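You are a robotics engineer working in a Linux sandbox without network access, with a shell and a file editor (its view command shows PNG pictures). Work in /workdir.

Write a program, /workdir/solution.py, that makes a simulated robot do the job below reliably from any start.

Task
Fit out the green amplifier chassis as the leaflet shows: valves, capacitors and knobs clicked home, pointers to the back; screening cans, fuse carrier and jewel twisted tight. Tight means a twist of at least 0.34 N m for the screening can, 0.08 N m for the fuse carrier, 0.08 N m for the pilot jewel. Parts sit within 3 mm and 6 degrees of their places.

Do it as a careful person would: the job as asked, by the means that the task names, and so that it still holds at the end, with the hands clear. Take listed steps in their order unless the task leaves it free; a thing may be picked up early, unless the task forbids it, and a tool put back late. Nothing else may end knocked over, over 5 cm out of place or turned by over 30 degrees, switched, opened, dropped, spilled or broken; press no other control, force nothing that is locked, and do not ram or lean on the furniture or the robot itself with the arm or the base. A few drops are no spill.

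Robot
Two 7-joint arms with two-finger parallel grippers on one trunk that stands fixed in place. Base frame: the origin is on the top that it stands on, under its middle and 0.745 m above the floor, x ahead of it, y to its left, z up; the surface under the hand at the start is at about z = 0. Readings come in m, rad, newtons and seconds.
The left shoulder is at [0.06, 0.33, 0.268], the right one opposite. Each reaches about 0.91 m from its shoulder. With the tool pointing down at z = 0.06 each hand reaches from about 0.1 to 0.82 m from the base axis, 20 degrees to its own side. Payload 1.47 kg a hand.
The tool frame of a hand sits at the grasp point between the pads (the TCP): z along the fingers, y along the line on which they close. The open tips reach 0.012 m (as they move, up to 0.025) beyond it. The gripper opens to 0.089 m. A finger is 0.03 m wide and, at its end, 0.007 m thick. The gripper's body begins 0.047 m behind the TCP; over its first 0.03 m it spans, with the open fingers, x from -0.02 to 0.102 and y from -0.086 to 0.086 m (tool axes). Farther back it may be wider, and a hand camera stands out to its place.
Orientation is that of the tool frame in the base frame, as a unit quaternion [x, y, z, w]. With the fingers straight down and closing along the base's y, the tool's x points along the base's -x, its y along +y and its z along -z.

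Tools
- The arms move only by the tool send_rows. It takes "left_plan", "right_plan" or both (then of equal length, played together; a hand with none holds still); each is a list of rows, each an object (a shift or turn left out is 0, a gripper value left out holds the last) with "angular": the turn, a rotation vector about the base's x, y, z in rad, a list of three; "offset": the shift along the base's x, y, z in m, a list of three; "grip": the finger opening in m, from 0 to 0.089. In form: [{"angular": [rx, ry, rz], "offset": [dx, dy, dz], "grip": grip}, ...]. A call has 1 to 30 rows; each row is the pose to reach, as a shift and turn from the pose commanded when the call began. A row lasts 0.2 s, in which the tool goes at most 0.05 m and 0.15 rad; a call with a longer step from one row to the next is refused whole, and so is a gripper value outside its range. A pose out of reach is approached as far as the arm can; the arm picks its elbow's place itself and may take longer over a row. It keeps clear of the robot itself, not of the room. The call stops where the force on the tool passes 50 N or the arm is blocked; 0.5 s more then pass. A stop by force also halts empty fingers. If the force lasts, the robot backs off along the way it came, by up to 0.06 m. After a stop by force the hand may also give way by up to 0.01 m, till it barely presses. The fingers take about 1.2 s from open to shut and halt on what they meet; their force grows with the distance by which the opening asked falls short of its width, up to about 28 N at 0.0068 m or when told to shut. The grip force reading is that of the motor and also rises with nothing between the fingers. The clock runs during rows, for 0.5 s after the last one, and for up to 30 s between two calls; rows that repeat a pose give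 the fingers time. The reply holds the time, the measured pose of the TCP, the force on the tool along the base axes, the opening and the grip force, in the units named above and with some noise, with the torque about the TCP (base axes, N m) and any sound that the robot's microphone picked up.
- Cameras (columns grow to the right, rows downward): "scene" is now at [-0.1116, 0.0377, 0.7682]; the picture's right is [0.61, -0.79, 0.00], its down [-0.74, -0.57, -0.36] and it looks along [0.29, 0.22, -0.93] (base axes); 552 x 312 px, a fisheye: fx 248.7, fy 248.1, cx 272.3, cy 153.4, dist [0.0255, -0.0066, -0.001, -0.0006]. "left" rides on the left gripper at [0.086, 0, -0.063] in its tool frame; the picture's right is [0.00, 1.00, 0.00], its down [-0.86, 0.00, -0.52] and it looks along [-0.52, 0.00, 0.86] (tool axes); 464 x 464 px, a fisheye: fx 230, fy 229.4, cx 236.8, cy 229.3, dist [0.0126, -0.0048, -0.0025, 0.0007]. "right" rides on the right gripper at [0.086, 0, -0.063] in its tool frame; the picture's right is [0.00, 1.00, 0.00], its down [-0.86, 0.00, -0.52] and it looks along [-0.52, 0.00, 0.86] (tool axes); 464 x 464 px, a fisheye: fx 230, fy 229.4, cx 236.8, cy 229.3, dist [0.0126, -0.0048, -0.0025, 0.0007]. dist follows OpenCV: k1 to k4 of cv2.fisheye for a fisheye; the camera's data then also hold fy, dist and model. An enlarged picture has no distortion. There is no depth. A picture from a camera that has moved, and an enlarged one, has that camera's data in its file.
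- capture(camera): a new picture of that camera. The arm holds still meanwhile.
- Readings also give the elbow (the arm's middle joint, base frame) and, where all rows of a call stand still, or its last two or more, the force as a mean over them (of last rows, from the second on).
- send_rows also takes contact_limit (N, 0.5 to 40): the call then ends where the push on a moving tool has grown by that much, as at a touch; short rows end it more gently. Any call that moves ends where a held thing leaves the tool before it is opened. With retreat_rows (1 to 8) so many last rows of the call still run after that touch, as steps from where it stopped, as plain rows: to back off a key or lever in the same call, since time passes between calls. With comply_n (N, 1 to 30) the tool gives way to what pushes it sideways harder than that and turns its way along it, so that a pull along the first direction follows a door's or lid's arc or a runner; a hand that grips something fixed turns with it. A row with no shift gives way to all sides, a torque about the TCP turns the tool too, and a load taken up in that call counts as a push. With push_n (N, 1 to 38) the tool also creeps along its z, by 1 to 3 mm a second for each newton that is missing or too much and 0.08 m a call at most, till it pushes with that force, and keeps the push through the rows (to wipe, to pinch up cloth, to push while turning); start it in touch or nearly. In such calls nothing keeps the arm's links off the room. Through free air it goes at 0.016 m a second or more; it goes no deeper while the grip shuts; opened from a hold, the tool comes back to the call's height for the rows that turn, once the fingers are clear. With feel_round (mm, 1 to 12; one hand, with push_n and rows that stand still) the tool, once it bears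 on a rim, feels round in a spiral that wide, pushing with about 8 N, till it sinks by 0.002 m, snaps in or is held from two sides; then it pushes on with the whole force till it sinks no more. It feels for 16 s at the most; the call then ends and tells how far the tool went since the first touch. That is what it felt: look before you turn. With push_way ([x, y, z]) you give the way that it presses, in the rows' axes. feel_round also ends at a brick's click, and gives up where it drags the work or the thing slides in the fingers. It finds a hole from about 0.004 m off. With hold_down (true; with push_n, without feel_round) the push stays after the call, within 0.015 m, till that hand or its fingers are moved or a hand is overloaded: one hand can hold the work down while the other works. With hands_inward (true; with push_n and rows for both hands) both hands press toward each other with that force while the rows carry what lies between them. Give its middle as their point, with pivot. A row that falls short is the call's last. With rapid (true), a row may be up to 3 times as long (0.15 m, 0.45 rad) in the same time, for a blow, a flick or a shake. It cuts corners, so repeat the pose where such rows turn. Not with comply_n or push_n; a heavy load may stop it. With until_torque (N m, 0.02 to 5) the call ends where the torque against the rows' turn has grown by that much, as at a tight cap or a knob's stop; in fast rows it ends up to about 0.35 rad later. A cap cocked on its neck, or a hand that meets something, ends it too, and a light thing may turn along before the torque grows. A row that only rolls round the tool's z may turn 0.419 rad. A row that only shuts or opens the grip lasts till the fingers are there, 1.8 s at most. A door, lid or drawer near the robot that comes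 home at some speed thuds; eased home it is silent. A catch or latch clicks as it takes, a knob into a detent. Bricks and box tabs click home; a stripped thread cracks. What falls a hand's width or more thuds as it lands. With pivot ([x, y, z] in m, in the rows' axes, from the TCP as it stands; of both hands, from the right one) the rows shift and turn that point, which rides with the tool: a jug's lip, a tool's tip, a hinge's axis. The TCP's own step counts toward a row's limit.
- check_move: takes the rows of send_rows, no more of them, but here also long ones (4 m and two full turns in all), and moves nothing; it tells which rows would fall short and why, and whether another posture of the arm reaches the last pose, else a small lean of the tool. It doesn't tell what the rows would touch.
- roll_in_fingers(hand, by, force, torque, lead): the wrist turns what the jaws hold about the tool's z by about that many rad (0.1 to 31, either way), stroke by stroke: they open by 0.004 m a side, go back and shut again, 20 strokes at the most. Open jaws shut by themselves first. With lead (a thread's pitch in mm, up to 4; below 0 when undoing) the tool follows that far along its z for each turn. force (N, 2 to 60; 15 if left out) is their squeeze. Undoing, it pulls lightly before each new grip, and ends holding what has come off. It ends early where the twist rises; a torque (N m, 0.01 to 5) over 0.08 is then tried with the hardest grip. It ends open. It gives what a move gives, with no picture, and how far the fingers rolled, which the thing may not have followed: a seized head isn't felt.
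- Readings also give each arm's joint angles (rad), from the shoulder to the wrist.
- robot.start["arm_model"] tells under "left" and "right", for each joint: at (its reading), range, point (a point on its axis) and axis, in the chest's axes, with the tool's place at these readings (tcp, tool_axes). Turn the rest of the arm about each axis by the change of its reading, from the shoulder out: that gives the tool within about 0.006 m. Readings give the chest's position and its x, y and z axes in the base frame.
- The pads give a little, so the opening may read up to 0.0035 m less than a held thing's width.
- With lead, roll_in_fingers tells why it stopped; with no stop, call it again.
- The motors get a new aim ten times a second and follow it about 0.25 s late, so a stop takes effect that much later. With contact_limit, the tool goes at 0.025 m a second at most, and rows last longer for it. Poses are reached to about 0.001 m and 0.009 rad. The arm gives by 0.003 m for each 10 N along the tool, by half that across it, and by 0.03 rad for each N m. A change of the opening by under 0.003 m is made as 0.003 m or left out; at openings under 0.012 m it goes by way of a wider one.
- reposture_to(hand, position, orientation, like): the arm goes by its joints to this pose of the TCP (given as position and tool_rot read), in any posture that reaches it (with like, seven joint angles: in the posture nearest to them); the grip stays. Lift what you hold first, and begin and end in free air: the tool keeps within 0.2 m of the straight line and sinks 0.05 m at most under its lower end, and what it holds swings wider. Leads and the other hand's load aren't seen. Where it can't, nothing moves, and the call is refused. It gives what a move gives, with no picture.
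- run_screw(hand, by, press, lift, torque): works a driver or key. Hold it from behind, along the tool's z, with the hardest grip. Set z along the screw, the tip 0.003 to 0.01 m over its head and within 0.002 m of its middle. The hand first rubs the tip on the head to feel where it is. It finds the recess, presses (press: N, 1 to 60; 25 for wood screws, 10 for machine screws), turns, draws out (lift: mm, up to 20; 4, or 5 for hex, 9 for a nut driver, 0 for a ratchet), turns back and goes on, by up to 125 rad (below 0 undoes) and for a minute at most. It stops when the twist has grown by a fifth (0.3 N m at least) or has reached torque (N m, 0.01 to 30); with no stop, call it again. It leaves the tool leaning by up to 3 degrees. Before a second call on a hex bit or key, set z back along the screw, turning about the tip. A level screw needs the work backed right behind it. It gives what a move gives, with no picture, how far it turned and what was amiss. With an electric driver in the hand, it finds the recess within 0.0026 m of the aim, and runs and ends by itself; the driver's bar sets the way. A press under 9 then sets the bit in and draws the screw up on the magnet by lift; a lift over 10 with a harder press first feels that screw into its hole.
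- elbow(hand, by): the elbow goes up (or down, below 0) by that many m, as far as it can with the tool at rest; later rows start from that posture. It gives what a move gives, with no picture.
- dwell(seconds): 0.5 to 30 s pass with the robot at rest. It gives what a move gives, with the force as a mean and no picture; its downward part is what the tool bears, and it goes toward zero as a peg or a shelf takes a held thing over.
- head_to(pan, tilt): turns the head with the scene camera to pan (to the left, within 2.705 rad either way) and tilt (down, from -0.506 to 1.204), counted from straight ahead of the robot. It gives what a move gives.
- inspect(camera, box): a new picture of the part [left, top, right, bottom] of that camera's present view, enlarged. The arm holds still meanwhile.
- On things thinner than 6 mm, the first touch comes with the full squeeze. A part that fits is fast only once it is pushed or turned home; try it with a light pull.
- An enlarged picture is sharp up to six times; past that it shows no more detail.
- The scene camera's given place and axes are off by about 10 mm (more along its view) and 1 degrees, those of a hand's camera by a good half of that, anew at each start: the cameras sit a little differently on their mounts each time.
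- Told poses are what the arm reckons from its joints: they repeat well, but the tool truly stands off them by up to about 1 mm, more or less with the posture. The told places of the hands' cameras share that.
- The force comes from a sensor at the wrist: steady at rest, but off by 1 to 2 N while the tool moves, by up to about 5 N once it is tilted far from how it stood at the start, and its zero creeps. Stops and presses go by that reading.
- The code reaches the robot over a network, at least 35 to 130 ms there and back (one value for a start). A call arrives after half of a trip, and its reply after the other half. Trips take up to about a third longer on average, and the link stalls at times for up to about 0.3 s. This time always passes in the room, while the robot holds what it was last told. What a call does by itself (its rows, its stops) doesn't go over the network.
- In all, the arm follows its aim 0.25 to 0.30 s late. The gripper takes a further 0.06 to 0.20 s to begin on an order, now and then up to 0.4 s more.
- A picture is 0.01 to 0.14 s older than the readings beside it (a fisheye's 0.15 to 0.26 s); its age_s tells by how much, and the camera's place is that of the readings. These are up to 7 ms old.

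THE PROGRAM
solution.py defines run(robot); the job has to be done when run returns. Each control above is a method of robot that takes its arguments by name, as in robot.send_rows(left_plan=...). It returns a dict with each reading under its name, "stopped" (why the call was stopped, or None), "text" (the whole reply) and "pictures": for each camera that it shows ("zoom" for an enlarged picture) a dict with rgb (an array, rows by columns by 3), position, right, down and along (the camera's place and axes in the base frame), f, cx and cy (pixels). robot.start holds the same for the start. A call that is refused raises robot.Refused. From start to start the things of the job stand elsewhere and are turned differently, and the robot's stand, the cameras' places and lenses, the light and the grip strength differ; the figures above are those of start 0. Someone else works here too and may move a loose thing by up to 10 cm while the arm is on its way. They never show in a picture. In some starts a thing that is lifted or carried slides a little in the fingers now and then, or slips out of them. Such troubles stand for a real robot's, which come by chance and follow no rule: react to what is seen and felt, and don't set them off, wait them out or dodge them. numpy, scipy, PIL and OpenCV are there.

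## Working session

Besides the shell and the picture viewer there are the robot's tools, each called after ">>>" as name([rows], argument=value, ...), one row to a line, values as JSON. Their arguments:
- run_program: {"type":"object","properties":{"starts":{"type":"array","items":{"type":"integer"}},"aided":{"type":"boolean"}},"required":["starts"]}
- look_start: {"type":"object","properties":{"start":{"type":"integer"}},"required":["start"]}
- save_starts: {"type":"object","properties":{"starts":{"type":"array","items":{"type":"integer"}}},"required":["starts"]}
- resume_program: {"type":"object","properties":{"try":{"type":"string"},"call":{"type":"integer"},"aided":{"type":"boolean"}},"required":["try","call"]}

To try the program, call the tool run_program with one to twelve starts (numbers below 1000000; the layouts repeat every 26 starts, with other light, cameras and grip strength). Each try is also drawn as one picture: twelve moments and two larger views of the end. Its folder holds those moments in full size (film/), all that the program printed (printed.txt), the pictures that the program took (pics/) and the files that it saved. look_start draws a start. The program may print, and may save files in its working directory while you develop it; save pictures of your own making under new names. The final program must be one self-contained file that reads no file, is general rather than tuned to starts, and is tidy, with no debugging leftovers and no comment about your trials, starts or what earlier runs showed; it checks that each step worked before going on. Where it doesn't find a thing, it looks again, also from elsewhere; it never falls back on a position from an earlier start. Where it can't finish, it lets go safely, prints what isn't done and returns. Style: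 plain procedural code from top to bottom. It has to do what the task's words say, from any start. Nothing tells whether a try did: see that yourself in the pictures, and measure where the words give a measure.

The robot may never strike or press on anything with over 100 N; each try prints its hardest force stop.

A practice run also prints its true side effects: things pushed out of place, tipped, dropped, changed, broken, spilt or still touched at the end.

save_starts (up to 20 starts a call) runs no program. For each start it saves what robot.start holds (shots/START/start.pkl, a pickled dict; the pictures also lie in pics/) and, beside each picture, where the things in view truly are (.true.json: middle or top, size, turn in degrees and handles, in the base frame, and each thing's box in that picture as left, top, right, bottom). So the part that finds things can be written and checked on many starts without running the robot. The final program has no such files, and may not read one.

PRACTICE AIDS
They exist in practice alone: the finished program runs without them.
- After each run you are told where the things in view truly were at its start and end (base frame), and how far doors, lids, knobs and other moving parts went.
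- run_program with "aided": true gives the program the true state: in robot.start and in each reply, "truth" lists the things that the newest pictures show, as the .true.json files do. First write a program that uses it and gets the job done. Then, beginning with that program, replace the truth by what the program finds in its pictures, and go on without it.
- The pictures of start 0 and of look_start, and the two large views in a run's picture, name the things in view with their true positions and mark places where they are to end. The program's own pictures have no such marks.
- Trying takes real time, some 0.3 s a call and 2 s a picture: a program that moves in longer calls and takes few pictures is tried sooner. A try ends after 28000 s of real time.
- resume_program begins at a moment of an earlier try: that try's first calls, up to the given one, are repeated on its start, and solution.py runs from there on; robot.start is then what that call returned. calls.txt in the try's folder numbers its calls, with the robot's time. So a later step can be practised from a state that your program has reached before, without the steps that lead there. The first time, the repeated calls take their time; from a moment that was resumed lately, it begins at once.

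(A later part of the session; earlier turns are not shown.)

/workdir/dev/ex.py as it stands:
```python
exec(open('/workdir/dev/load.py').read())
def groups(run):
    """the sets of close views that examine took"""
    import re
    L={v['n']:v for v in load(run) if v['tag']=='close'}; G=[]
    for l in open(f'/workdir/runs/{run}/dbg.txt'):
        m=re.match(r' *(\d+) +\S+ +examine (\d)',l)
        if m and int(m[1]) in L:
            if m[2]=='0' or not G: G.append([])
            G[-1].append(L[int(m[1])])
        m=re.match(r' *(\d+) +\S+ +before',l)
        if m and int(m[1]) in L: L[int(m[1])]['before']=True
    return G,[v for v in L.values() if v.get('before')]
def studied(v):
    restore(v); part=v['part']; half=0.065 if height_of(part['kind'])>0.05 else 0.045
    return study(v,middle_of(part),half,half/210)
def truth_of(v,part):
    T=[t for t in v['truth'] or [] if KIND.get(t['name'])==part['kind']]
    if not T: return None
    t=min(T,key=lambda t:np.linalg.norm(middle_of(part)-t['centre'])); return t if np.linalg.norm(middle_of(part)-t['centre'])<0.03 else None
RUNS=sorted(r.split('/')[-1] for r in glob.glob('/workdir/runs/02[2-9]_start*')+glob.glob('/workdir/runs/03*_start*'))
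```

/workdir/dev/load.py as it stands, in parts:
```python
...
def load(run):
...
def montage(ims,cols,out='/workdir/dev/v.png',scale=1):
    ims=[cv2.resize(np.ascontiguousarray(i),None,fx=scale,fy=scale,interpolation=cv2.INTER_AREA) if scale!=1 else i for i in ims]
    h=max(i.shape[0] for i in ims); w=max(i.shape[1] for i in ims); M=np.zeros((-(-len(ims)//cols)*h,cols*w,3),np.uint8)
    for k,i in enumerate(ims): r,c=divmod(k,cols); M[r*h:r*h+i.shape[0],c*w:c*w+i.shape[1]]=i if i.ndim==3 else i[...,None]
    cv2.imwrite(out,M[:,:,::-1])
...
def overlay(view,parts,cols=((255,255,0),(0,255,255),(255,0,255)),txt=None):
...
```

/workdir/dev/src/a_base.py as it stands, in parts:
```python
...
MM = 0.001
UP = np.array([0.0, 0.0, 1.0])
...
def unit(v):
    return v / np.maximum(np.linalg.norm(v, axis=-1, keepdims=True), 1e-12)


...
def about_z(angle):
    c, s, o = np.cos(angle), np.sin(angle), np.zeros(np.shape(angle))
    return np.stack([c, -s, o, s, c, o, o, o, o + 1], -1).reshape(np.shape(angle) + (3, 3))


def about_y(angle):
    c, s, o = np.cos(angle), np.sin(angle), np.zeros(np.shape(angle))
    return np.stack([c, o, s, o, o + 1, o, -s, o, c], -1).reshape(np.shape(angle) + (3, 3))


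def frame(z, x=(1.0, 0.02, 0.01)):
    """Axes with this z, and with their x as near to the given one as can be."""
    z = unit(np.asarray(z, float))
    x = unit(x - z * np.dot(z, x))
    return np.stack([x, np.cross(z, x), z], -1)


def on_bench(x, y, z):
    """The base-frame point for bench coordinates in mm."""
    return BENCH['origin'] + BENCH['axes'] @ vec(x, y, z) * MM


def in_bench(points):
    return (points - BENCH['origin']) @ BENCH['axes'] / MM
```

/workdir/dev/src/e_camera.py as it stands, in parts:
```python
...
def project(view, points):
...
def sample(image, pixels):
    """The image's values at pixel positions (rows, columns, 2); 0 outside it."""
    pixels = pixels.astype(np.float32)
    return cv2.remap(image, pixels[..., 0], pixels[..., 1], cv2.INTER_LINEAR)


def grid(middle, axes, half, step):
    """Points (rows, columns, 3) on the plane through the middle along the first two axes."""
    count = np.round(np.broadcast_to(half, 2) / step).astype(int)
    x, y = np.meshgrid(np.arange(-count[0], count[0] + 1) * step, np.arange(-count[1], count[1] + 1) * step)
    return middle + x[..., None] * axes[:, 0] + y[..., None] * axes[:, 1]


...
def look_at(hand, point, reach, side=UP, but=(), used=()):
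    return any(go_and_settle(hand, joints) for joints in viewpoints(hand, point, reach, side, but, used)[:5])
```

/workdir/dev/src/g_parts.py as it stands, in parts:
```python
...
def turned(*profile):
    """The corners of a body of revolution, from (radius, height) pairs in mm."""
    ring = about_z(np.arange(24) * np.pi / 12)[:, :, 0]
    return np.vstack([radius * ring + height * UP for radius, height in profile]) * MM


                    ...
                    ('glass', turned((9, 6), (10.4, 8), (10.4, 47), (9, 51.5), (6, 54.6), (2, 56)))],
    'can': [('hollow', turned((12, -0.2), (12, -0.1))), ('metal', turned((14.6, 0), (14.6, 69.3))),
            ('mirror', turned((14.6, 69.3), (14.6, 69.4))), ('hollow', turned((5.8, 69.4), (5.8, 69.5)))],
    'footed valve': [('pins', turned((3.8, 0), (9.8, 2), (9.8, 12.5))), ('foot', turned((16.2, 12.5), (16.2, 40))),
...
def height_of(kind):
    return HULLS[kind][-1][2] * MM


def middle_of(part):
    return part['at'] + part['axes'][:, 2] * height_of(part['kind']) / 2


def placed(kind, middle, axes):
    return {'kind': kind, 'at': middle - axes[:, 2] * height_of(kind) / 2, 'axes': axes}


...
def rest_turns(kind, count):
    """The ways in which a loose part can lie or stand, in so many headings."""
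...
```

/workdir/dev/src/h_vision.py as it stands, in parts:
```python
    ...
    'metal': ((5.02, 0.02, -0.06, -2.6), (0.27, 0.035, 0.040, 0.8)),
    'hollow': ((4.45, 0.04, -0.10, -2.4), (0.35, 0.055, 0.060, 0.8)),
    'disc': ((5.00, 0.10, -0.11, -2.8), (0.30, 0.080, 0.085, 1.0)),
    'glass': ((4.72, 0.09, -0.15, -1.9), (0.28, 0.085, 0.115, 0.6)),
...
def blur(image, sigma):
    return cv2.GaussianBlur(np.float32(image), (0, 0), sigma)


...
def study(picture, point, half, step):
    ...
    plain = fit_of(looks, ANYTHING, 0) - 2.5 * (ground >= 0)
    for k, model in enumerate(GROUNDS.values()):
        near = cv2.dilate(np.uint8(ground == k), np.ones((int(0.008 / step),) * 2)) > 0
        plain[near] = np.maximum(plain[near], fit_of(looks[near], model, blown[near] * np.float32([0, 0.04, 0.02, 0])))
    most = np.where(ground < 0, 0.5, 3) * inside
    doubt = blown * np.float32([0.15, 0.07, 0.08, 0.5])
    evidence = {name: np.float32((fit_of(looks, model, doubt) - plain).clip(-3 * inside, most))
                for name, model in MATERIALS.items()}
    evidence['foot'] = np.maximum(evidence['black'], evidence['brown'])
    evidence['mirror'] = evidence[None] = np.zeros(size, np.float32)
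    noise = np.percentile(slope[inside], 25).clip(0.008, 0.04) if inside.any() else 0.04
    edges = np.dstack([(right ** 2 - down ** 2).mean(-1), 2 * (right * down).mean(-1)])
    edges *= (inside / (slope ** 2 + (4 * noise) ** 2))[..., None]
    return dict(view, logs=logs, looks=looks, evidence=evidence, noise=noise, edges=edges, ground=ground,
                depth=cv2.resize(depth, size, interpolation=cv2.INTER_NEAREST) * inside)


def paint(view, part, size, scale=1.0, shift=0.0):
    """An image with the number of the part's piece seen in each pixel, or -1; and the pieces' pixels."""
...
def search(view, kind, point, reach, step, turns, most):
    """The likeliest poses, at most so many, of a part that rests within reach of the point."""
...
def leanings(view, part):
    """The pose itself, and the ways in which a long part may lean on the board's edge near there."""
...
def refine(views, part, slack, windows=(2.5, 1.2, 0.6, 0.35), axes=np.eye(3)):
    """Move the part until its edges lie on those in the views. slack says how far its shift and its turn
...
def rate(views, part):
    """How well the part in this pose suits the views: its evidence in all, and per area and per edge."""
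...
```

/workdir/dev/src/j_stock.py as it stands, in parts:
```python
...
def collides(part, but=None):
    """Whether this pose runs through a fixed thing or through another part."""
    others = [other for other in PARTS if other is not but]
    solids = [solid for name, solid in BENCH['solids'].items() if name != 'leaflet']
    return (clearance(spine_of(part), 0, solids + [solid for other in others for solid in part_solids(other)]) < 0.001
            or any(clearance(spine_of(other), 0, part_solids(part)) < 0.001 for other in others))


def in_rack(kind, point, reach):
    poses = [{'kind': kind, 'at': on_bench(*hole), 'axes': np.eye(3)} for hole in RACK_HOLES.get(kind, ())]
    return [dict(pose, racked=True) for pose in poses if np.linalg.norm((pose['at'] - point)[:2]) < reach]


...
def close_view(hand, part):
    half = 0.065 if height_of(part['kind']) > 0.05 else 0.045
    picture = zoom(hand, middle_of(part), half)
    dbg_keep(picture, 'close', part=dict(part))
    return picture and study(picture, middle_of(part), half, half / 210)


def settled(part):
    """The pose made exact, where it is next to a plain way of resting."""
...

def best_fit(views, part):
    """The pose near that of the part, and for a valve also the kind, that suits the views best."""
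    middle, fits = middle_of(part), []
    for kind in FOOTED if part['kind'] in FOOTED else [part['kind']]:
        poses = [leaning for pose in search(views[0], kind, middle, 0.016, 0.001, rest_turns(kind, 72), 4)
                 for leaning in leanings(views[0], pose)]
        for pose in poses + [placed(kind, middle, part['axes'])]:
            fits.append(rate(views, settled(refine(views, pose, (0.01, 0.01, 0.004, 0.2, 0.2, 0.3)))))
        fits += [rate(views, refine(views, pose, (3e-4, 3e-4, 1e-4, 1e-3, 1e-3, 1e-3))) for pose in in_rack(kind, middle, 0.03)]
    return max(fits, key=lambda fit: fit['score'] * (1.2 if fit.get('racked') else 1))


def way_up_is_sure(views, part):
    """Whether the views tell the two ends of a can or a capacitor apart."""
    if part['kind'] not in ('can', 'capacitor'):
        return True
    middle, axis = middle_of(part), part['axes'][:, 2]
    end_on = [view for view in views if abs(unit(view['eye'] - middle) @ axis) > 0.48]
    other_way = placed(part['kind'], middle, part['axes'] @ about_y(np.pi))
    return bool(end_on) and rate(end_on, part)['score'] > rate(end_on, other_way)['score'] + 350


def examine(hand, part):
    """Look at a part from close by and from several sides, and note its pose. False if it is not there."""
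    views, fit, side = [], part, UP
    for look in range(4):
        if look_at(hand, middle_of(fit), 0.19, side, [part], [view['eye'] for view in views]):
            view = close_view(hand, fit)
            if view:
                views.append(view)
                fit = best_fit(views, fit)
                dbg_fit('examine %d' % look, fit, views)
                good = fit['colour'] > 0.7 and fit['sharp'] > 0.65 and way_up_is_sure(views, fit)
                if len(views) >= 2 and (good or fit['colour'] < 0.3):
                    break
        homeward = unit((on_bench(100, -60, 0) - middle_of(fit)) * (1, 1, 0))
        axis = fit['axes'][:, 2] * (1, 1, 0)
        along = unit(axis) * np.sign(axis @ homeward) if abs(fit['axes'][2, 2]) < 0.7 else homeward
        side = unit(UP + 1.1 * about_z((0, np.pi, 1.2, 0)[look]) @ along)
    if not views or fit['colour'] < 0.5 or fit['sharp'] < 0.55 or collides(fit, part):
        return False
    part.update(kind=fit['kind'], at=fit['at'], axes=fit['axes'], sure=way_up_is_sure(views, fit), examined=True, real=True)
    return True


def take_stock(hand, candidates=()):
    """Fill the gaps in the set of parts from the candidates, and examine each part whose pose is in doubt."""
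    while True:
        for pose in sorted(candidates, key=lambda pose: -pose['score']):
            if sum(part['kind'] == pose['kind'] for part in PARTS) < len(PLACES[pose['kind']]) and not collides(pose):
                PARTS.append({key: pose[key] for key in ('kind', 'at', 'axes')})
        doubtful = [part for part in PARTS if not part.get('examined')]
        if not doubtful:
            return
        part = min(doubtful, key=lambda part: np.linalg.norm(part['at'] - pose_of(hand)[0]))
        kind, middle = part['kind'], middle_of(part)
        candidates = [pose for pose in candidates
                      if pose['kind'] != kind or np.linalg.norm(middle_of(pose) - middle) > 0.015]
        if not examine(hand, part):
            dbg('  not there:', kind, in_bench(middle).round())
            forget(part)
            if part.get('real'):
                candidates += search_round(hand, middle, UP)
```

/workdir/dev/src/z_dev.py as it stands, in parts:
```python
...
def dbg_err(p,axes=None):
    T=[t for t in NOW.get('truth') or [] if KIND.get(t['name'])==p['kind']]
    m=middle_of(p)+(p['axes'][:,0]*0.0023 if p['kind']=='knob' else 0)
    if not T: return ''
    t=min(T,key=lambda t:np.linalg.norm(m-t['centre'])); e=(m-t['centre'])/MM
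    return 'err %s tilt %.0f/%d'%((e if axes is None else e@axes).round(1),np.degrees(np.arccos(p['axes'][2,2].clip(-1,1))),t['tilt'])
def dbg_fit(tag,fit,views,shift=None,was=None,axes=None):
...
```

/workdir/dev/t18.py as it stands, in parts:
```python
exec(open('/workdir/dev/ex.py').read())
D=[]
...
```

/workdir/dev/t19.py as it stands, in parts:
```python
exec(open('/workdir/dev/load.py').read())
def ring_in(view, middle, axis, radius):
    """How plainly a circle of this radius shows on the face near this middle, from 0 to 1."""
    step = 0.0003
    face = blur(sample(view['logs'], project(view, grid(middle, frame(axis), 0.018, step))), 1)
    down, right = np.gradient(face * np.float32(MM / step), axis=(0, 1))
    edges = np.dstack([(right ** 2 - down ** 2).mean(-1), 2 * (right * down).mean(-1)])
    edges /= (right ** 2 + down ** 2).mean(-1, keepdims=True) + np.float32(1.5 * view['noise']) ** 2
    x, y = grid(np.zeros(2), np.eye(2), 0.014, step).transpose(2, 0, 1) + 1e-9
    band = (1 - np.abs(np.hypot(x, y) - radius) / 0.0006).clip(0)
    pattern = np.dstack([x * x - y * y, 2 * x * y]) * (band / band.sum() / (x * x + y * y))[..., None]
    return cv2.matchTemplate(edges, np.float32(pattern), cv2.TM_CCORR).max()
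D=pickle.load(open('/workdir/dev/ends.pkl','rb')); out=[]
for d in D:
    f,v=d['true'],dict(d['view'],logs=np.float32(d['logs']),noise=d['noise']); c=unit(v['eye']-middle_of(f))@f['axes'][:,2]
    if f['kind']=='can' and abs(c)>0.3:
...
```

View /workdir/dev/v.png

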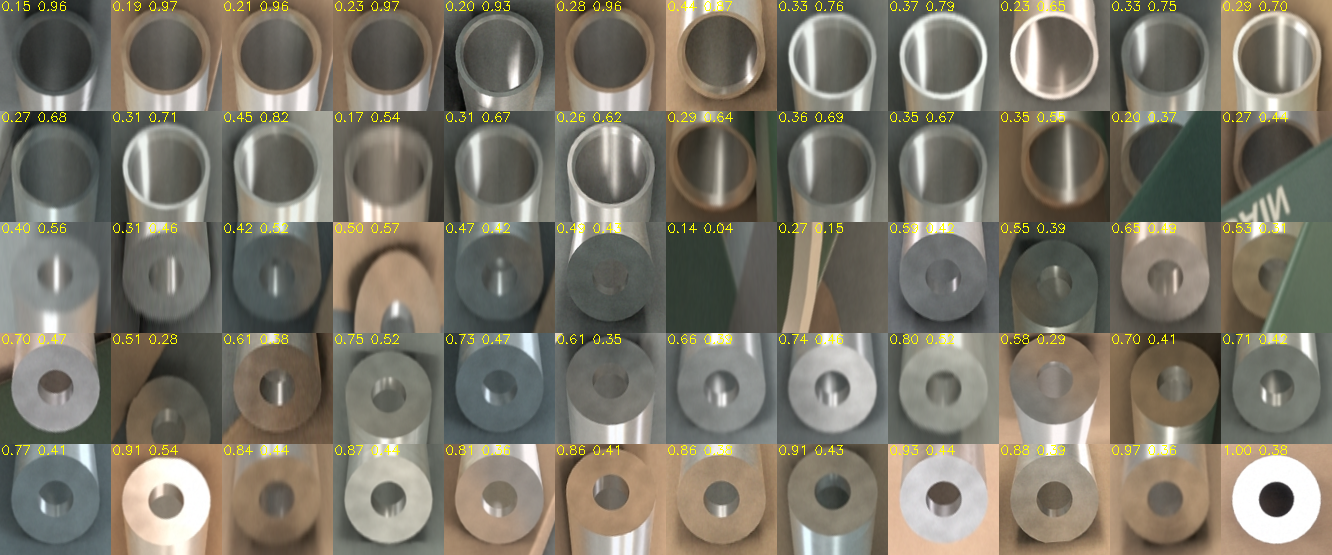

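```bash
cd /workdir; cat > dev/sub.py <<'EOF'
def sub(f,a,b):
    p='/workdir/dev/src/'+f; s=open(p).read(); assert s.count(a)==1,(f,s.count(a),a[:60]); open(p,'w').write(s.replace(a,b))
def redef(f,name,new):
    import re
    p='/workdir/dev/src/'+f; s=open(p).read(); m=re.search(r'^def %s\(.*?(?=\n\n\n\S|\n*\Z)'%name,s,re.S|re.M); assert m,name
    open(p,'w').write(s[:m.start()]+new.strip('\n')+s[m.end():] if new.strip() else s[:m.start()]+s[m.end():].lstrip('\n'))
EOF
python3 - <<'EOF'
exec(open('/workdir/dev/sub.py').read())
sub('g_parts.py',"""    'can': [('hollow', turned((12, -0.2), (12, -0.1))), ('metal', turned((14.6, 0), (14.6, 69.3))),
            ('mirror', turned((14.6, 69.3), (14.6, 69.4))), ('hollow', turned((5.8, 69.4), (5.8, 69.5)))],""",
"""    'can': [('mirror', turned((14.6, 0), (14.6, 0.1))), ('metal', turned((14.6, 0.1), (14.6, 69.4))),
            ('mirror', turned((14.6, 69.4), (14.6, 69.5)))],""")
sub('h_vision.py',"""    'hollow': ((4.45, 0.04, -0.10, -2.4), (0.35, 0.055, 0.060, 0.8)),
""","""    'shaded': ((3.75, 0.24, -0.40, -2.2), (0.33, 0.055, 0.090, 0.9)),
""")
sub('h_vision.py',"""    evidence['foot'] = np.maximum(evidence['black'], evidence['brown'])
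    evidence['mirror'] = evidence[None] = np.zeros(size, np.float32)
""","""    evidence['foot'] = np.max([evidence[name] for name in ('black', 'shaded', 'brown')], 0)
    evidence['mirror'], evidence[None] = 0.5 * evidence['metal'].clip(0), np.zeros(size, np.float32)
""")
redef('j_stock.py','best_fit','''
def best_fit(views, part):
    """The pose near that of the part that suits the views best."""
    kind, middle = part['kind'], middle_of(part)
    poses = [leaning for pose in search(views[0], kind, middle, 0.016, 0.001, rest_turns(kind, 72), 4)
             for leaning in leanings(views[0], pose)]
    fits = [rate(views, settled(refine(views, pose, (0.01, 0.01, 0.004, 0.2, 0.2, 0.3))))
            for pose in poses + [placed(kind, middle, part['axes'])]]
    fits += [rate(views, refine(views, pose, (3e-4, 3e-4, 1e-4, 1e-3, 1e-3, 1e-3))) for pose in in_rack(kind, middle, 0.03)]
    return max(fits, key=lambda fit: fit['score'] * (1.2 if fit.get('racked') else 1))
''')
redef('j_stock.py','way_up_is_sure','''
def right_way_up(views, part):
    """The part with its ends the right way round, and whether the views leave no doubt of that.
    A can has a small hole in its top and a wide one below, a capacitor a light disc on top."""
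    kind, middle, axis, vote = part['kind'], middle_of(part), part['axes'][:, 2], 0
    if kind not in ('can', 'capacitor'):
        return dict(part, sure=True)
    other_way = dict(part, **placed(kind, middle, part['axes'] @ about_y(np.pi)))
    for view in views:
        facing = unit(view['eye'] - middle) @ axis
        if abs(facing) > 0.48 and kind == 'can':
            end = middle + np.sign(facing) * axis * height_of(kind) / 2
            vote += np.sign(facing) * (ring_in(view, end, axis, 0.0058) - ring_in(view, end, axis, 0.0121) + 0.08) / 0.17
        elif abs(facing) > 0.48:
            vote += (rate([view], part)['score'] - rate([view], other_way)['score']) / 350
    return dict(part if vote >= 0 else other_way, sure=abs(vote) > 1, vote=abs(vote))


def has_brown_foot(views, part):
    reds = [view['looks'][paint(view, part, len(view['rgb']))[0] == 1, 1] for view in views]
    return part['kind'] == 'footed valve' and np.mean(np.concatenate(reds) > 0.42) > 0.35
''')
redef('j_stock.py','examine','''
def examine(hand, part):
    """Look at a part from close by and from several sides, and note its pose. False if it is not there."""
    views, fit, side = [], part, UP
    for look in range(4):
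        if look_at(hand, middle_of(fit), 0.19, side, [part], [view['eye'] for view in views]):
            view = close_view(hand, fit)
            if view:
                views.append(view)
                fit = right_way_up(views, best_fit(views, fit))
                dbg_fit('examine %d' % look, fit, views)
                if len(views) >= 2 and (fit['colour'] < 0.3 or fit['colour'] > 0.7 and fit['sharp'] > 0.65 and fit['sure']):
                    break
        homeward = unit((on_bench(100, -60, 0) - middle_of(fit)) * (1, 1, 0))
        axis = fit['axes'][:, 2] * (1, 1, 0)
        along = unit(axis) * np.sign(axis @ homeward) if abs(fit['axes'][2, 2]) < 0.7 else homeward
        side = unit(UP + 1.1 * about_z((0, np.pi, 1.2, 0)[look]) @ along)
    if not views or fit['colour'] < 0.5 or fit['sharp'] < 0.55 or collides(fit, part):
        return False
    part.update(at=fit['at'], axes=fit['axes'], sure=fit['sure'], brown=has_brown_foot(views, fit), examined=True, real=True)
    return True
''')
sub('j_stock.py',"key=lambda pose: -pose['score']):","key=lambda pose: -pose['score'] * (3 if pose.get('racked') else 1)):")
open('/workdir/dev/src/h_vision.py','a').write('''def ring_in(view, middle, axis, radius):
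    """How plainly a circle of this radius shows on a face near this middle, from 0 to 1."""
    step = 0.0003
    face = blur(sample(view['logs'], project(view, grid(middle, frame(axis), 0.018, step))), 1)
    down, right = np.gradient(face * np.float32(MM / step), axis=(0, 1))
    edges = np.dstack([(right ** 2 - down ** 2).mean(-1), 2 * (right * down).mean(-1)])
    edges /= (right ** 2 + down ** 2).mean(-1, keepdims=True) + np.float32(1.5 * view['noise']) ** 2
    x, y = grid(np.zeros(2), np.eye(2), 0.014, step).transpose(2, 0, 1) + 1e-9
    band = (1 - np.abs(np.hypot(x, y) - radius) / 0.0006).clip(0)
    pattern = np.dstack([x * x - y * y, 2 * x * y]) * (band / band.sum() / (x * x + y * y))[..., None]
    return cv2.matchTemplate(edges, np.float32(pattern), cv2.TM_CCORR).max()


''')
EOF
tail -c 200 dev/src/h_vision.py | cat -A | tail -5; grep -n -B3 "^def ring_in" dev/src/h_vision.py
cat > dev/t20.py <<'EOF'
exec(open('/workdir/dev/ex.py').read())
kinds=sys.argv[1].split(','); ims=[]; E=[]
for run in RUNS[int(sys.argv[2])::2]:
    G,B=groups(run); seen=set()
    for g in G:
        p=g[0]['part']
        if p['kind'] not in kinds: continue
        key=tuple(np.round(p['at']*100))
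        if key in seen: continue
        seen.add(key); V=[]; f=p
        for v in g:
            V.append(studied(v)); f=right_way_up(V,best_fit(V,f))
        t=truth_of(g[-1],f); tilt=np.degrees(np.arccos(f['axes'][2,2].clip(-1,1)))
        e=(middle_of(f)+(f['axes'][:,0]*0.0023 if f['kind']=='knob' else 0)-t['centre'])/MM if t else None
        s='%s n%d %s %s v%d sc %.0f col %.2f sh %.2f vote %.1f '%(run[1:].replace('_start','/'),g[0]['n'],f['kind'],in_bench(middle_of(f)).round(),len(V),f['score'],f['colour'],f['sharp'],f.get('vote',9))+('err %s tilt %.0f/%d'%(e.round(1),tilt,t['tilt']) if t else 'NO TRUTH')
        if t: E.append([*e,f['colour'],f['sharp']])
        if not t and f['colour']>0.3 or t and(np.abs(e).max()>1.8 or abs(tilt-t['tilt'])>2.5 or f['colour']<0.9 or f['sharp']<0.72 or f.get('vote',9)<1.3): print(s); ims.append(overlay(V[-1],[f],txt=s[:14]))
E=np.array(E); print(len(E),'rms',np.sqrt((E[:,:3]**2).mean(0)),'min col,sharp',E[:,3:].min(0))
pickle.dump(ims,open('/workdir/dev/ims%s.pkl'%sys.argv[2],'wb'))
EOF
export OMP_NUM_THREADS=1; (python3 dev/t20.py "can,capacitor,footed valve" 0 > dev/o0.txt & python3 dev/t20.py "can,capacitor,footed valve" 1 > dev/o1.txt; wait); cat dev/o0.txt dev/o1.txt | sed 's/  */ /g'
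```

```text
/ 0.0006).clip(0)$
    pattern = np.dstack([x * x - y * y, 2 * x * y]) * (band / band.sum() / (x * x + y * y))[..., None]$
    return cv2.matchTemplate(edges, np.float32(pattern), cv2.TM_CCORR).max()$
$
$
268-    return dict(part, score=colour + 25 * (sharp - 0.45 * length), colour=colour / area, sharp=sharp / length)
269-
270-
271:def ring_in(view, middle, axis, radius):
22/21 n128 can [421. 79. 22.] v2 sc 6369 col 0.78 sh 0.82 vote 2.3 err [-0. 0. 0.7] tilt 78/78
22/21 n140 can [151. 145. 21.] v2 sc 8559 col 1.57 sh 0.81 vote 1.0 err [-0.5 0.3 -0.4] tilt 102/103
22/21 n147 can [ 161. -141. 27.] v4 sc 23132 col 1.83 sh 0.92 vote 0.6 err [-0.8 0.3 0.6] tilt 90/91
23/3 n177 footed valve [-492. 97. 16.] v2 sc 15548 col 2.24 sh 0.88 vote 9.0 err [ 0.5 -2.6 0. ] tilt 91/91
23/3 n183 capacitor [-245. 267. 17.] v4 sc 30016 col 2.14 sh 0.96 vote 0.0 err [-0.5 -1.6 -0.7] tilt 90/90
23/8 n110 can [221. -5. 47.] v3 sc 8045 col 0.54 sh 0.93 vote 9.3 err [ 0.4 -0. -0.3] tilt 0/0
57 rms [0.591 0.626 0.518] min col,sharp [0.542 0.814]
22/10 n104 can [ 294. -200. 15.] v2 sc 11213 col 1.69 sh 0.94 vote 0.8 err [ 0.2 0.8 -0.4] tilt 90/90
22/10 n146 can [ -6. 145. 21.] v2 sc 11903 col 2.20 sh 0.95 vote 0.2 err [-0.7 0.5 0.1] tilt 78/78
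22/10 n1341 footed valve [-291. -4. 60.] v2 sc 8661 col 1.76 sh 0.90 vote 9.0 err [-0.6 2.2 -0. ] tilt 0/0
22/4 n222 can [ 42. 163. 15.] v2 sc 10975 col 1.90 sh 0.88 vote 1.8 err [-2.1 -0.2 -0.4] tilt 90/90
23/7 n234 can [-175. 196. 8.] v4 sc 6248 col 0.47 sh 0.71 vote 1.2 NO TRUTH
23/7 n248 can [-55. 152. 19.] v2 sc 10084 col 1.37 sh 0.95 vote 3.2 err [0.5 0.2 1.8] tilt 85/85
23/7 n255 can [ -2. 195. 14.] v4 sc 6580 col 0.47 sh 0.70 vote 1.1 NO TRUTH
23/7 n269 can [196. 257. 10.] v3 sc 3915 col 0.49 sh 0.53 vote 0.0 NO TRUTH
23/7 n285 can [490. -65. 15.] v3 sc 9490 col 0.49 sh 0.95 vote 0.0 err [ 0.9 -0.1 0.5] tilt 90/90
66 rms [0.725 0.77 0.591] min col,sharp [0.491 0.759]
```

```bash
cd /workdir; python3 - <<'EOF'
exec(open('/workdir/dev/load.py').read())
ims=pickle.load(open('dev/ims0.pkl','rb'))+pickle.load(open('dev/ims1.pkl','rb'))
montage(ims,5,scale=0.72)
EOF
```

```text
(no output)
```

View /workdir/dev/v.png

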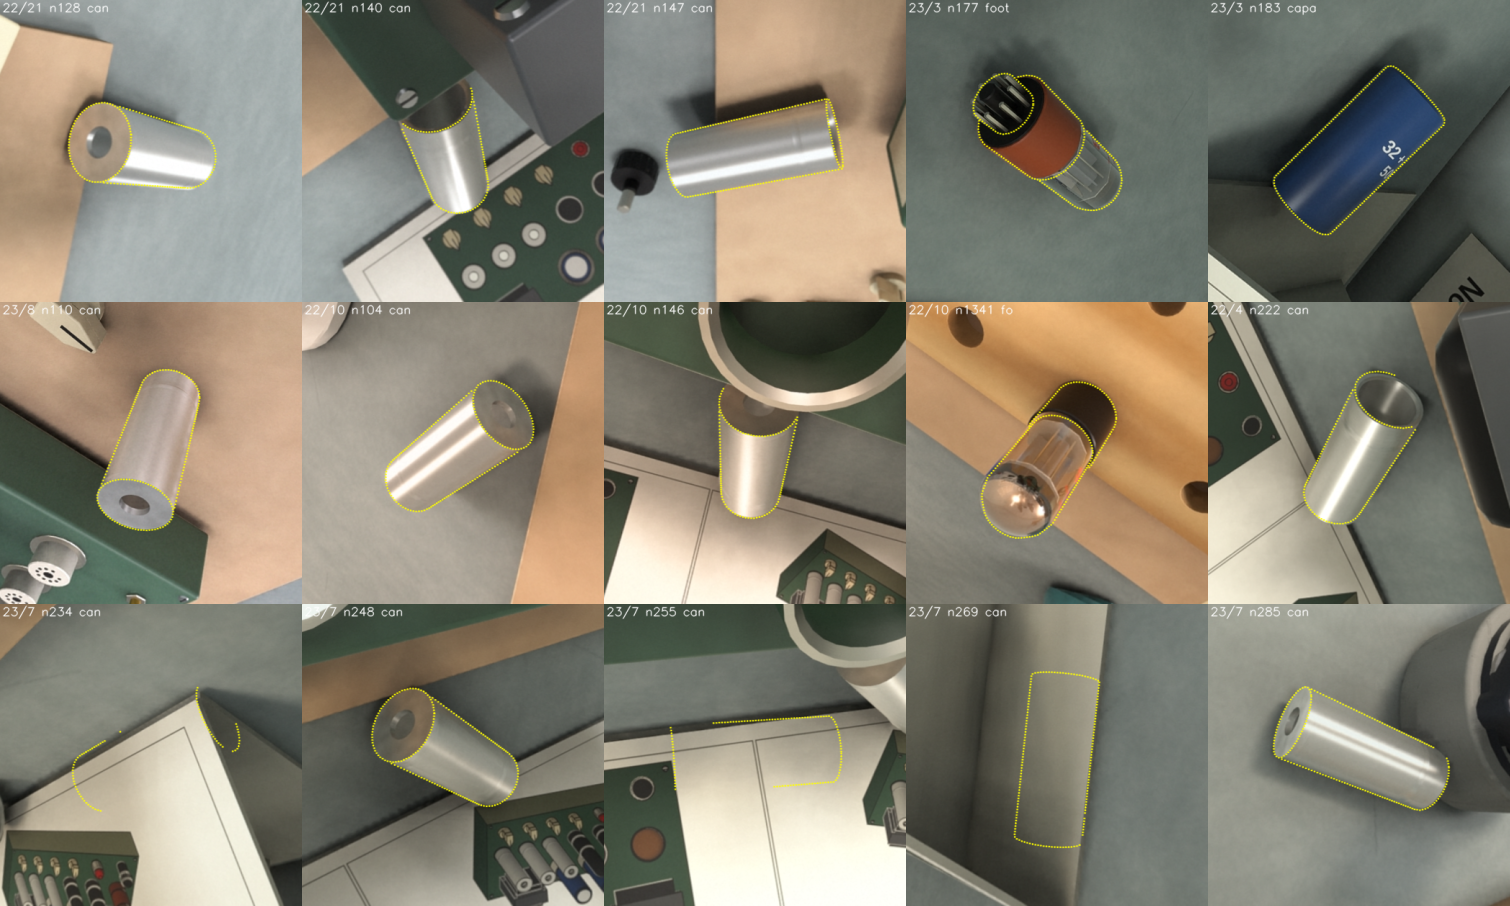

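```bash
cd /workdir; grep -h "touched on\|put down" runs/02[23]*/dbg.txt | sed 's/  */ /g' | python3 -c "
import sys,re
P=[]
for l in sys.stdin:
    v=[float(x) for x in re.findall(r'-?\d+\.?\d*',l)]
    if 'touched' in l: print(l.strip())
    else: P.append('%.1f/%.0f'%(v[4],v[7]))
print(' '.join(P))
"; export OMP_NUM_THREADS=1; sed -i "s/or f\['colour'\]<0.9 or f\['sharp'\]<0.72/or min(f['colour'],1.5)+4*f['sharp']<4.3/" dev/t20.py; (python3 dev/t20.py "knob,jewel,fuse,small valve" 0 > dev/o0.txt & python3 dev/t20.py "knob,jewel,fuse,small valve" 1 > dev/o1.txt; wait); cat dev/o0.txt dev/o1.txt | sed 's/  */ /g;s/vote 9.0//' | grep -v "jewel.*col [12].*sh 0.[89].*NO TRUTH"
```

```text
431 526.3 touched on the way in [ 0.12 -0.72 12.63] [-0.4, 0.3, 0.1]
359 556.2 touched on the way in [ 2.29 0.49 10.13] [0.5, 0.2, -0.4]
544 874.5 touched on the way in [-0.23 -0.16 7.8 ] [0.5, 0.4, -0.5]
1179 1718.3 touched on the way in [ 0.21 -0.01 1.04] [-0.5, -0.1, 0.5]
2.0/1 -1.2/2 -0.3/1 0.5/1 0.2/1 -0.5/-1 -0.1/-1 -1.1/-0 0.2/0 0.5/3 -0.1/-1 1.0/-0 5.7/1 -0.7/0 -0.8/0 0.3/0 3.0/0 0.9/0 3.2/1 -0.1/0 11.9/-1 9.6/0 0.5/-0 -0.4/-0 2.6/0 -0.7/0 -0.1/-0 -0.7/0 0.3/0 1.2/0 1.1/1 0.1/1 -1.6/0 1.2/0 -0.1/1 -0.6/1 -0.4/0 0.2/0 0.6/1 1.4/1 0.2/1 0.3/1 0.2/1 -0.0/1 -0.2/1 -0.1/1 1.6/1 -0.1/0 1.8/1 2.1/2 1.4/3 -0.0/-0 0.0/-0 1.4/3 1.8/4 -0.1/1 -0.7/1 -0.0/1 0.1/1 0.1/1 2.0/0 0.1/0 4.8/-1 -0.7/1 5.5/-1 -0.4/0 -0.5/0 0.6/0 -0.8/0 -0.1/1 1.3/1 -0.4/0 -0.6/1 1.2/0 3.3/1 1.4/1 -0.2/1 1.0/1 0.9/0 0.6/0 -0.1/0 -0.2/-0 0.2/0 -0.4/0 -0.2/0 -0.1/0 -0.3/1 -0.4/0 -0.0/0 0.7/0 0.7/1 -0.7/1 3.4/1 0.3/1 0.8/0 0.0/1 -0.1/1 0.3/0 10.1/0 -0.4/1 -0.5/1 4.6/0 -0.1/1 0.0/0 0.3/0 0.5/0 0.5/0 0.1/0 -0.8/0 -0.6/-0 1.0/-1 0.3/0 0.5/-0 0.7/1
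22/0 n159 small valve [-65. -79. 25.] v2 sc 2368 col 1.38 sh 0.65  NO TRUTH
22/0 n179 small valve [ 73. -79. 24.] v2 sc 2104 col 1.25 sh 0.67  NO TRUTH
22/21 n201 small valve [-154. -114. 22.] v1 sc 1702 col 1.89 sh 0.58  NO TRUTH
23/3 n153 small valve [-222. -4. 49.] v2 sc 3591 col 1.36 sh 0.89  err [-0. -2. 0.4] tilt 2/0
23/6 n123 small valve [-27. -79. 25.] v2 sc 2837 col 1.74 sh 0.80  NO TRUTH
23/6 n131 small valve [-115. -124. 22.] v1 sc 1782 col 1.47 sh 0.74  NO TRUTH
23/6 n134 small valve [-108. -127. 22.] v1 sc 2129 col 1.85 sh 0.77  NO TRUTH
23/8 n170 small valve [-74. -59. 26.] v2 sc 0 col 1.00 sh 1.00  NO TRUTH
23/8 n176 small valve [-127. -78. 24.] v2 sc 1693 col 1.00 sh 0.69  NO TRUTH
47 rms [0.428 0.555 0.389] min col,sharp [1.031 0.861]
22/10 n154 small valve [-26. -77. 28.] v2 sc 1076 col 2.35 sh 0.72  NO TRUTH
22/10 n376 fuse [ 375. -124. 26.] v2 sc 4558 col 2.02 sh 0.94  err [1.2 0.4 4.4] tilt 107/66
22/4 n123 small valve [ 73. -107. 26.] v1 sc 3226 col 2.83 sh 0.90  NO TRUTH
22/4 n126 small valve [ 83. -133. 20.] v2 sc 4680 col 1.95 sh 0.73  NO TRUTH
22/4 n161 small valve [-131. -79. 26.] v2 sc 2379 col 1.35 sh 0.75  NO TRUTH
22/4 n179 small valve [-306. -128. 22.] v2 sc 3330 col 1.02 sh 0.67  NO TRUTH
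22/4 n714 fuse [ 62. -190. 12.] v2 sc 5739 col 2.96 sh 0.99  err [-1.9 0.1 0.5] tilt 90/90
23/1 n136 knob [433. 15. 8.] v2 sc 6085 col 2.60 sh 0.97  err [ 0. -0.3 -0.8] tilt 104/107
23/1 n150 small valve [-122. -121. 23.] v1 sc 2004 col 1.52 sh 0.81  NO TRUTH
23/5 n111 small valve [ 154. -117. 18.] v2 sc 5076 col 1.91 sh 0.76  NO TRUTH
23/5 n166 small valve [-59. -79. 28.] v2 sc 3125 col 1.94 sh 0.73  NO TRUTH
23/5 n203 small valve [ -42. -112. 27.] v1 sc 1320 col 1.21 sh 0.63  NO TRUTH
23/5 n225 small valve [-346. 33. 24.] v1 sc 3405 col 2.20 sh 0.73  NO TRUTH
23/7 n197 small valve [-297. -75. 51.] v4 sc 4938 col 0.69 sh 0.58  NO TRUTH
44 rms [0.71 0.708 0.775] min col,sharp [0.747 0.846]
```

```bash
cd /workdir; grep -h "in hand" runs/02[23]*/dbg.txt | python3 -c "
import sys,re
import numpy as np
R={}
for l in sys.stdin:
    l=re.sub(r'\s+',' ',l); k=re.search(r'in hand ([a-z ]+?) \[',l)[1]
    f=lambda s:np.array([float(x) for x in s.split()])
    sh=float(re.search(r' sh (\S+)',l)[1]); was=float(re.search(r'was sh (\S+)',l)[1]); mv=f(re.search(r'moved \[(.*?)\]',l)[1]); rot=f(re.search(r'rot \[(.*?)\]',l)[1]); col=float(re.search(r'col (\S+)',l)[1])
    e=re.findall(r'err \[(.*?)\] tilt (\d+)/(\d+)',l)
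    R.setdefault(k,[]).append('%.1f,%.1f,%.0f c%.1f %.2f>%.2f'%(mv[0],mv[2],rot[1],col,was,sh)+(' T%.1f,%.1f,%s'%(f(e[1][0])[0],f(e[1][0])[2],e[1][2]) if len(e)>1 else ''))
for k in R: print(k,' | '.join(R[k]))
"
```

```text
knob 0.6,0.3,-5 c1.0 0.87>0.86 T-0.2,0.7,0 | 1.5,-0.3,-4 c1.6 0.90>0.91 T0.2,0.4,0 | -0.5,0.9,-4 c1.0 0.84>0.81 T0.2,0.5,0 | -0.8,1.6,1 c1.4 0.91>0.94 T-0.8,-0.8,0 | -0.8,-1.0,2 c1.0 0.86>0.94 T0.0,1.7,1 | -1.0,0.9,-1 c1.0 0.89>0.89 T0.0,0.5,0 | 0.0,0.4,1 c1.1 0.89>0.90 T-0.1,0.3,1 | -0.4,0.9,1 c1.1 0.87>0.93 T-0.3,-0.4,0 | -0.3,0.3,2 c0.9 0.90>0.93 T-0.1,0.1,1 | -0.2,0.5,1 c0.6 0.84>0.86 T1.0,-0.5,0 | 0.4,0.1,2 c1.2 0.93>0.94 T-1.0,0.5,0 | 0.5,-0.4,2 c1.2 0.93>0.93 T-0.7,0.5,0 | 0.1,0.2,1 c1.3 0.95>0.95 T-2.1,0.6,1
jewel 2.5,-2.6,-5 c0.5 0.84>0.86 | 3.0,-3.2,-6 c0.6 0.89>0.92 | 1.9,-2.9,-0 c1.2 0.92>0.99
fuse -0.9,1.5,-1 c0.4 0.96>0.97 T-0.8,0.3,0 | -1.9,1.5,0 c0.4 0.97>0.99 T0.2,0.7,0 | -0.6,1.2,1 c1.8 1.00>1.00 T1.3,-1.0,0
capacitor 0.1,0.3,3 c0.2 0.92>0.94 T-0.3,0.5,0 | 0.9,-0.0,0 c0.5 0.91>0.94 T-0.8,-0.2,0 | 0.7,-0.5,-0 c0.6 0.95>0.95 T-0.7,0.3,0 | -0.8,0.6,2 c-0.1 0.97>0.96 T-0.5,1.0,0 | -4.2,4.0,-8 c0.1 0.95>0.95 T-0.7,-0.9,0 | -0.5,1.0,2 c0.1 0.97>0.98 T-0.7,-0.6,0 | -1.0,2.1,-0 c-0.3 0.92>0.94 T0.1,-1.3,1
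small valve -1.6,0.5,1 c0.2 0.87>0.91 T1.2,0.3,0 | -0.4,-0.4,0 c0.5 0.88>0.88 T0.2,0.8,0 | -0.1,0.6,3 c0.3 0.91>0.93 T-2.0,0.7,0 | -0.8,0.7,3 c0.6 0.95>0.94 T-2.1,0.1,0 | 0.4,0.0,2 c0.3 0.89>0.90 T-1.0,-0.5,0 | 0.5,3.1,2 c0.9 0.83>0.91 T-0.9,-4.1,0 | 0.1,-0.4,2 c-0.8 0.90>0.90 T-1.0,0.9,1 | -2.8,-1.7,5 c0.1 0.87>0.74 T-0.3,0.2,0 | 0.5,-0.5,6 c1.1 0.80>0.80 T0.6,-0.0,0 | -0.6,0.6,2 c0.4 0.90>0.91 T-0.6,0.2,0 | -0.5,-0.2,1 c0.8 0.94>0.94 T0.5,-0.2,0 | -0.8,-0.2,5 c0.8 0.92>0.93 T-0.6,1.1,0
can 0.6,-1.4,-0 c0.2 0.97>0.98 T-0.1,0.5,0 | -1.0,0.1,1 c-0.2 0.88>0.94 T1.7,-0.0,1 | 0.7,-0.4,-0 c0.2 0.92>0.95 T0.3,-0.2,1 | 0.4,0.9,-0 c-0.3 0.71>0.89 T0.2,-1.1,1 | 0.1,-0.0,-0 c-0.1 0.74>0.75 T-0.2,0.7,0 | 0.7,-0.2,2 c0.1 0.88>0.89 T-0.9,-0.1,1 | 0.6,0.0,-2 c0.2 0.74>0.85 T0.9,0.5,175 | 0.8,-0.4,-1 c0.2 0.74>0.86 T0.2,0.4,176 | 0.8,-1.4,0 c0.2 0.89>0.90 T-0.1,0.3,180 | 0.5,-0.0,-2 c0.2 0.63>0.83 T1.6,-0.0,175 | 0.3,0.8,0 c0.0 0.83>0.87 T-0.4,-0.3,0 | -0.2,-0.0,0 c-0.1 0.89>0.89 T0.1,0.1,0 | -0.7,0.2,2 c0.0 0.92>0.94 T1.2,-0.1,0 | 0.2,0.6,-0 c-0.1 0.93>0.96 T-0.5,0.1,0 | 2.0,-0.6,-5 c0.1 0.85>0.86 T0.1,-0.7,1 | 0.1,0.6,1 c0.1 0.90>0.95 T-0.2,-1.2,1 | -2.2,0.1,-2 c-3.0 0.62>0.87 T1.6,0.0,4 | -0.1,0.2,0 c-0.0 0.93>0.93 T0.0,-0.4,0 | 0.9,-0.6,0 c0.1 0.99>0.99 T-0.2,0.4,0 | -2.8,-0.3,-2 c-0.1 0.72>0.93 T2.8,0.1,5 | 1.7,-0.8,2 c-0.1 0.89>0.91 T-1.2,-0.2,0 | 0.0,1.3,0 c-0.3 0.84>0.92 T-0.3,-1.5,1
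black valve 0.2,1.8,0 c1.4 0.91>0.95 T1.1,-1.8,1 | 1.8,0.4,2 c1.3 0.94>0.96 T0.5,-0.7,1 | -2.0,4.9,2 c0.2 0.80>0.87 T0.5,-0.3,1 | -1.6,2.5,3 c-0.1 0.78>0.85 T-0.4,-0.3,1 | -1.9,3.4,0 c-0.0 0.79>0.89 T0.6,-0.5,1 | -1.2,3.0,1 c0.0 0.91>0.91 T-0.5,0.9,1 | -0.6,3.7,-1 c0.2 0.85>0.90 T-1.5,0.4,3
brown valve -1.8,4.0,-2 c0.1 0.79>0.90 T0.0,-1.4,1 | -6.7,3.9,8 c0.4 0.95>0.90 T-280.3,-123.0,91 | -7.6,4.0,9 c0.3 0.95>0.90 T-280.5,-122.0,91 | -7.1,3.9,8 c0.3 0.94>0.89 T-280.2,-122.6,91 | -0.6,3.5,-2 c0.4 0.78>0.90 T-0.1,-1.9,1 | -1.2,0.7,-1 c1.3 0.91>0.93 T-0.3,-0.5,0 | -2.5,4.4,1 c-0.2 0.88>0.94 T0.1,-0.5,1
```

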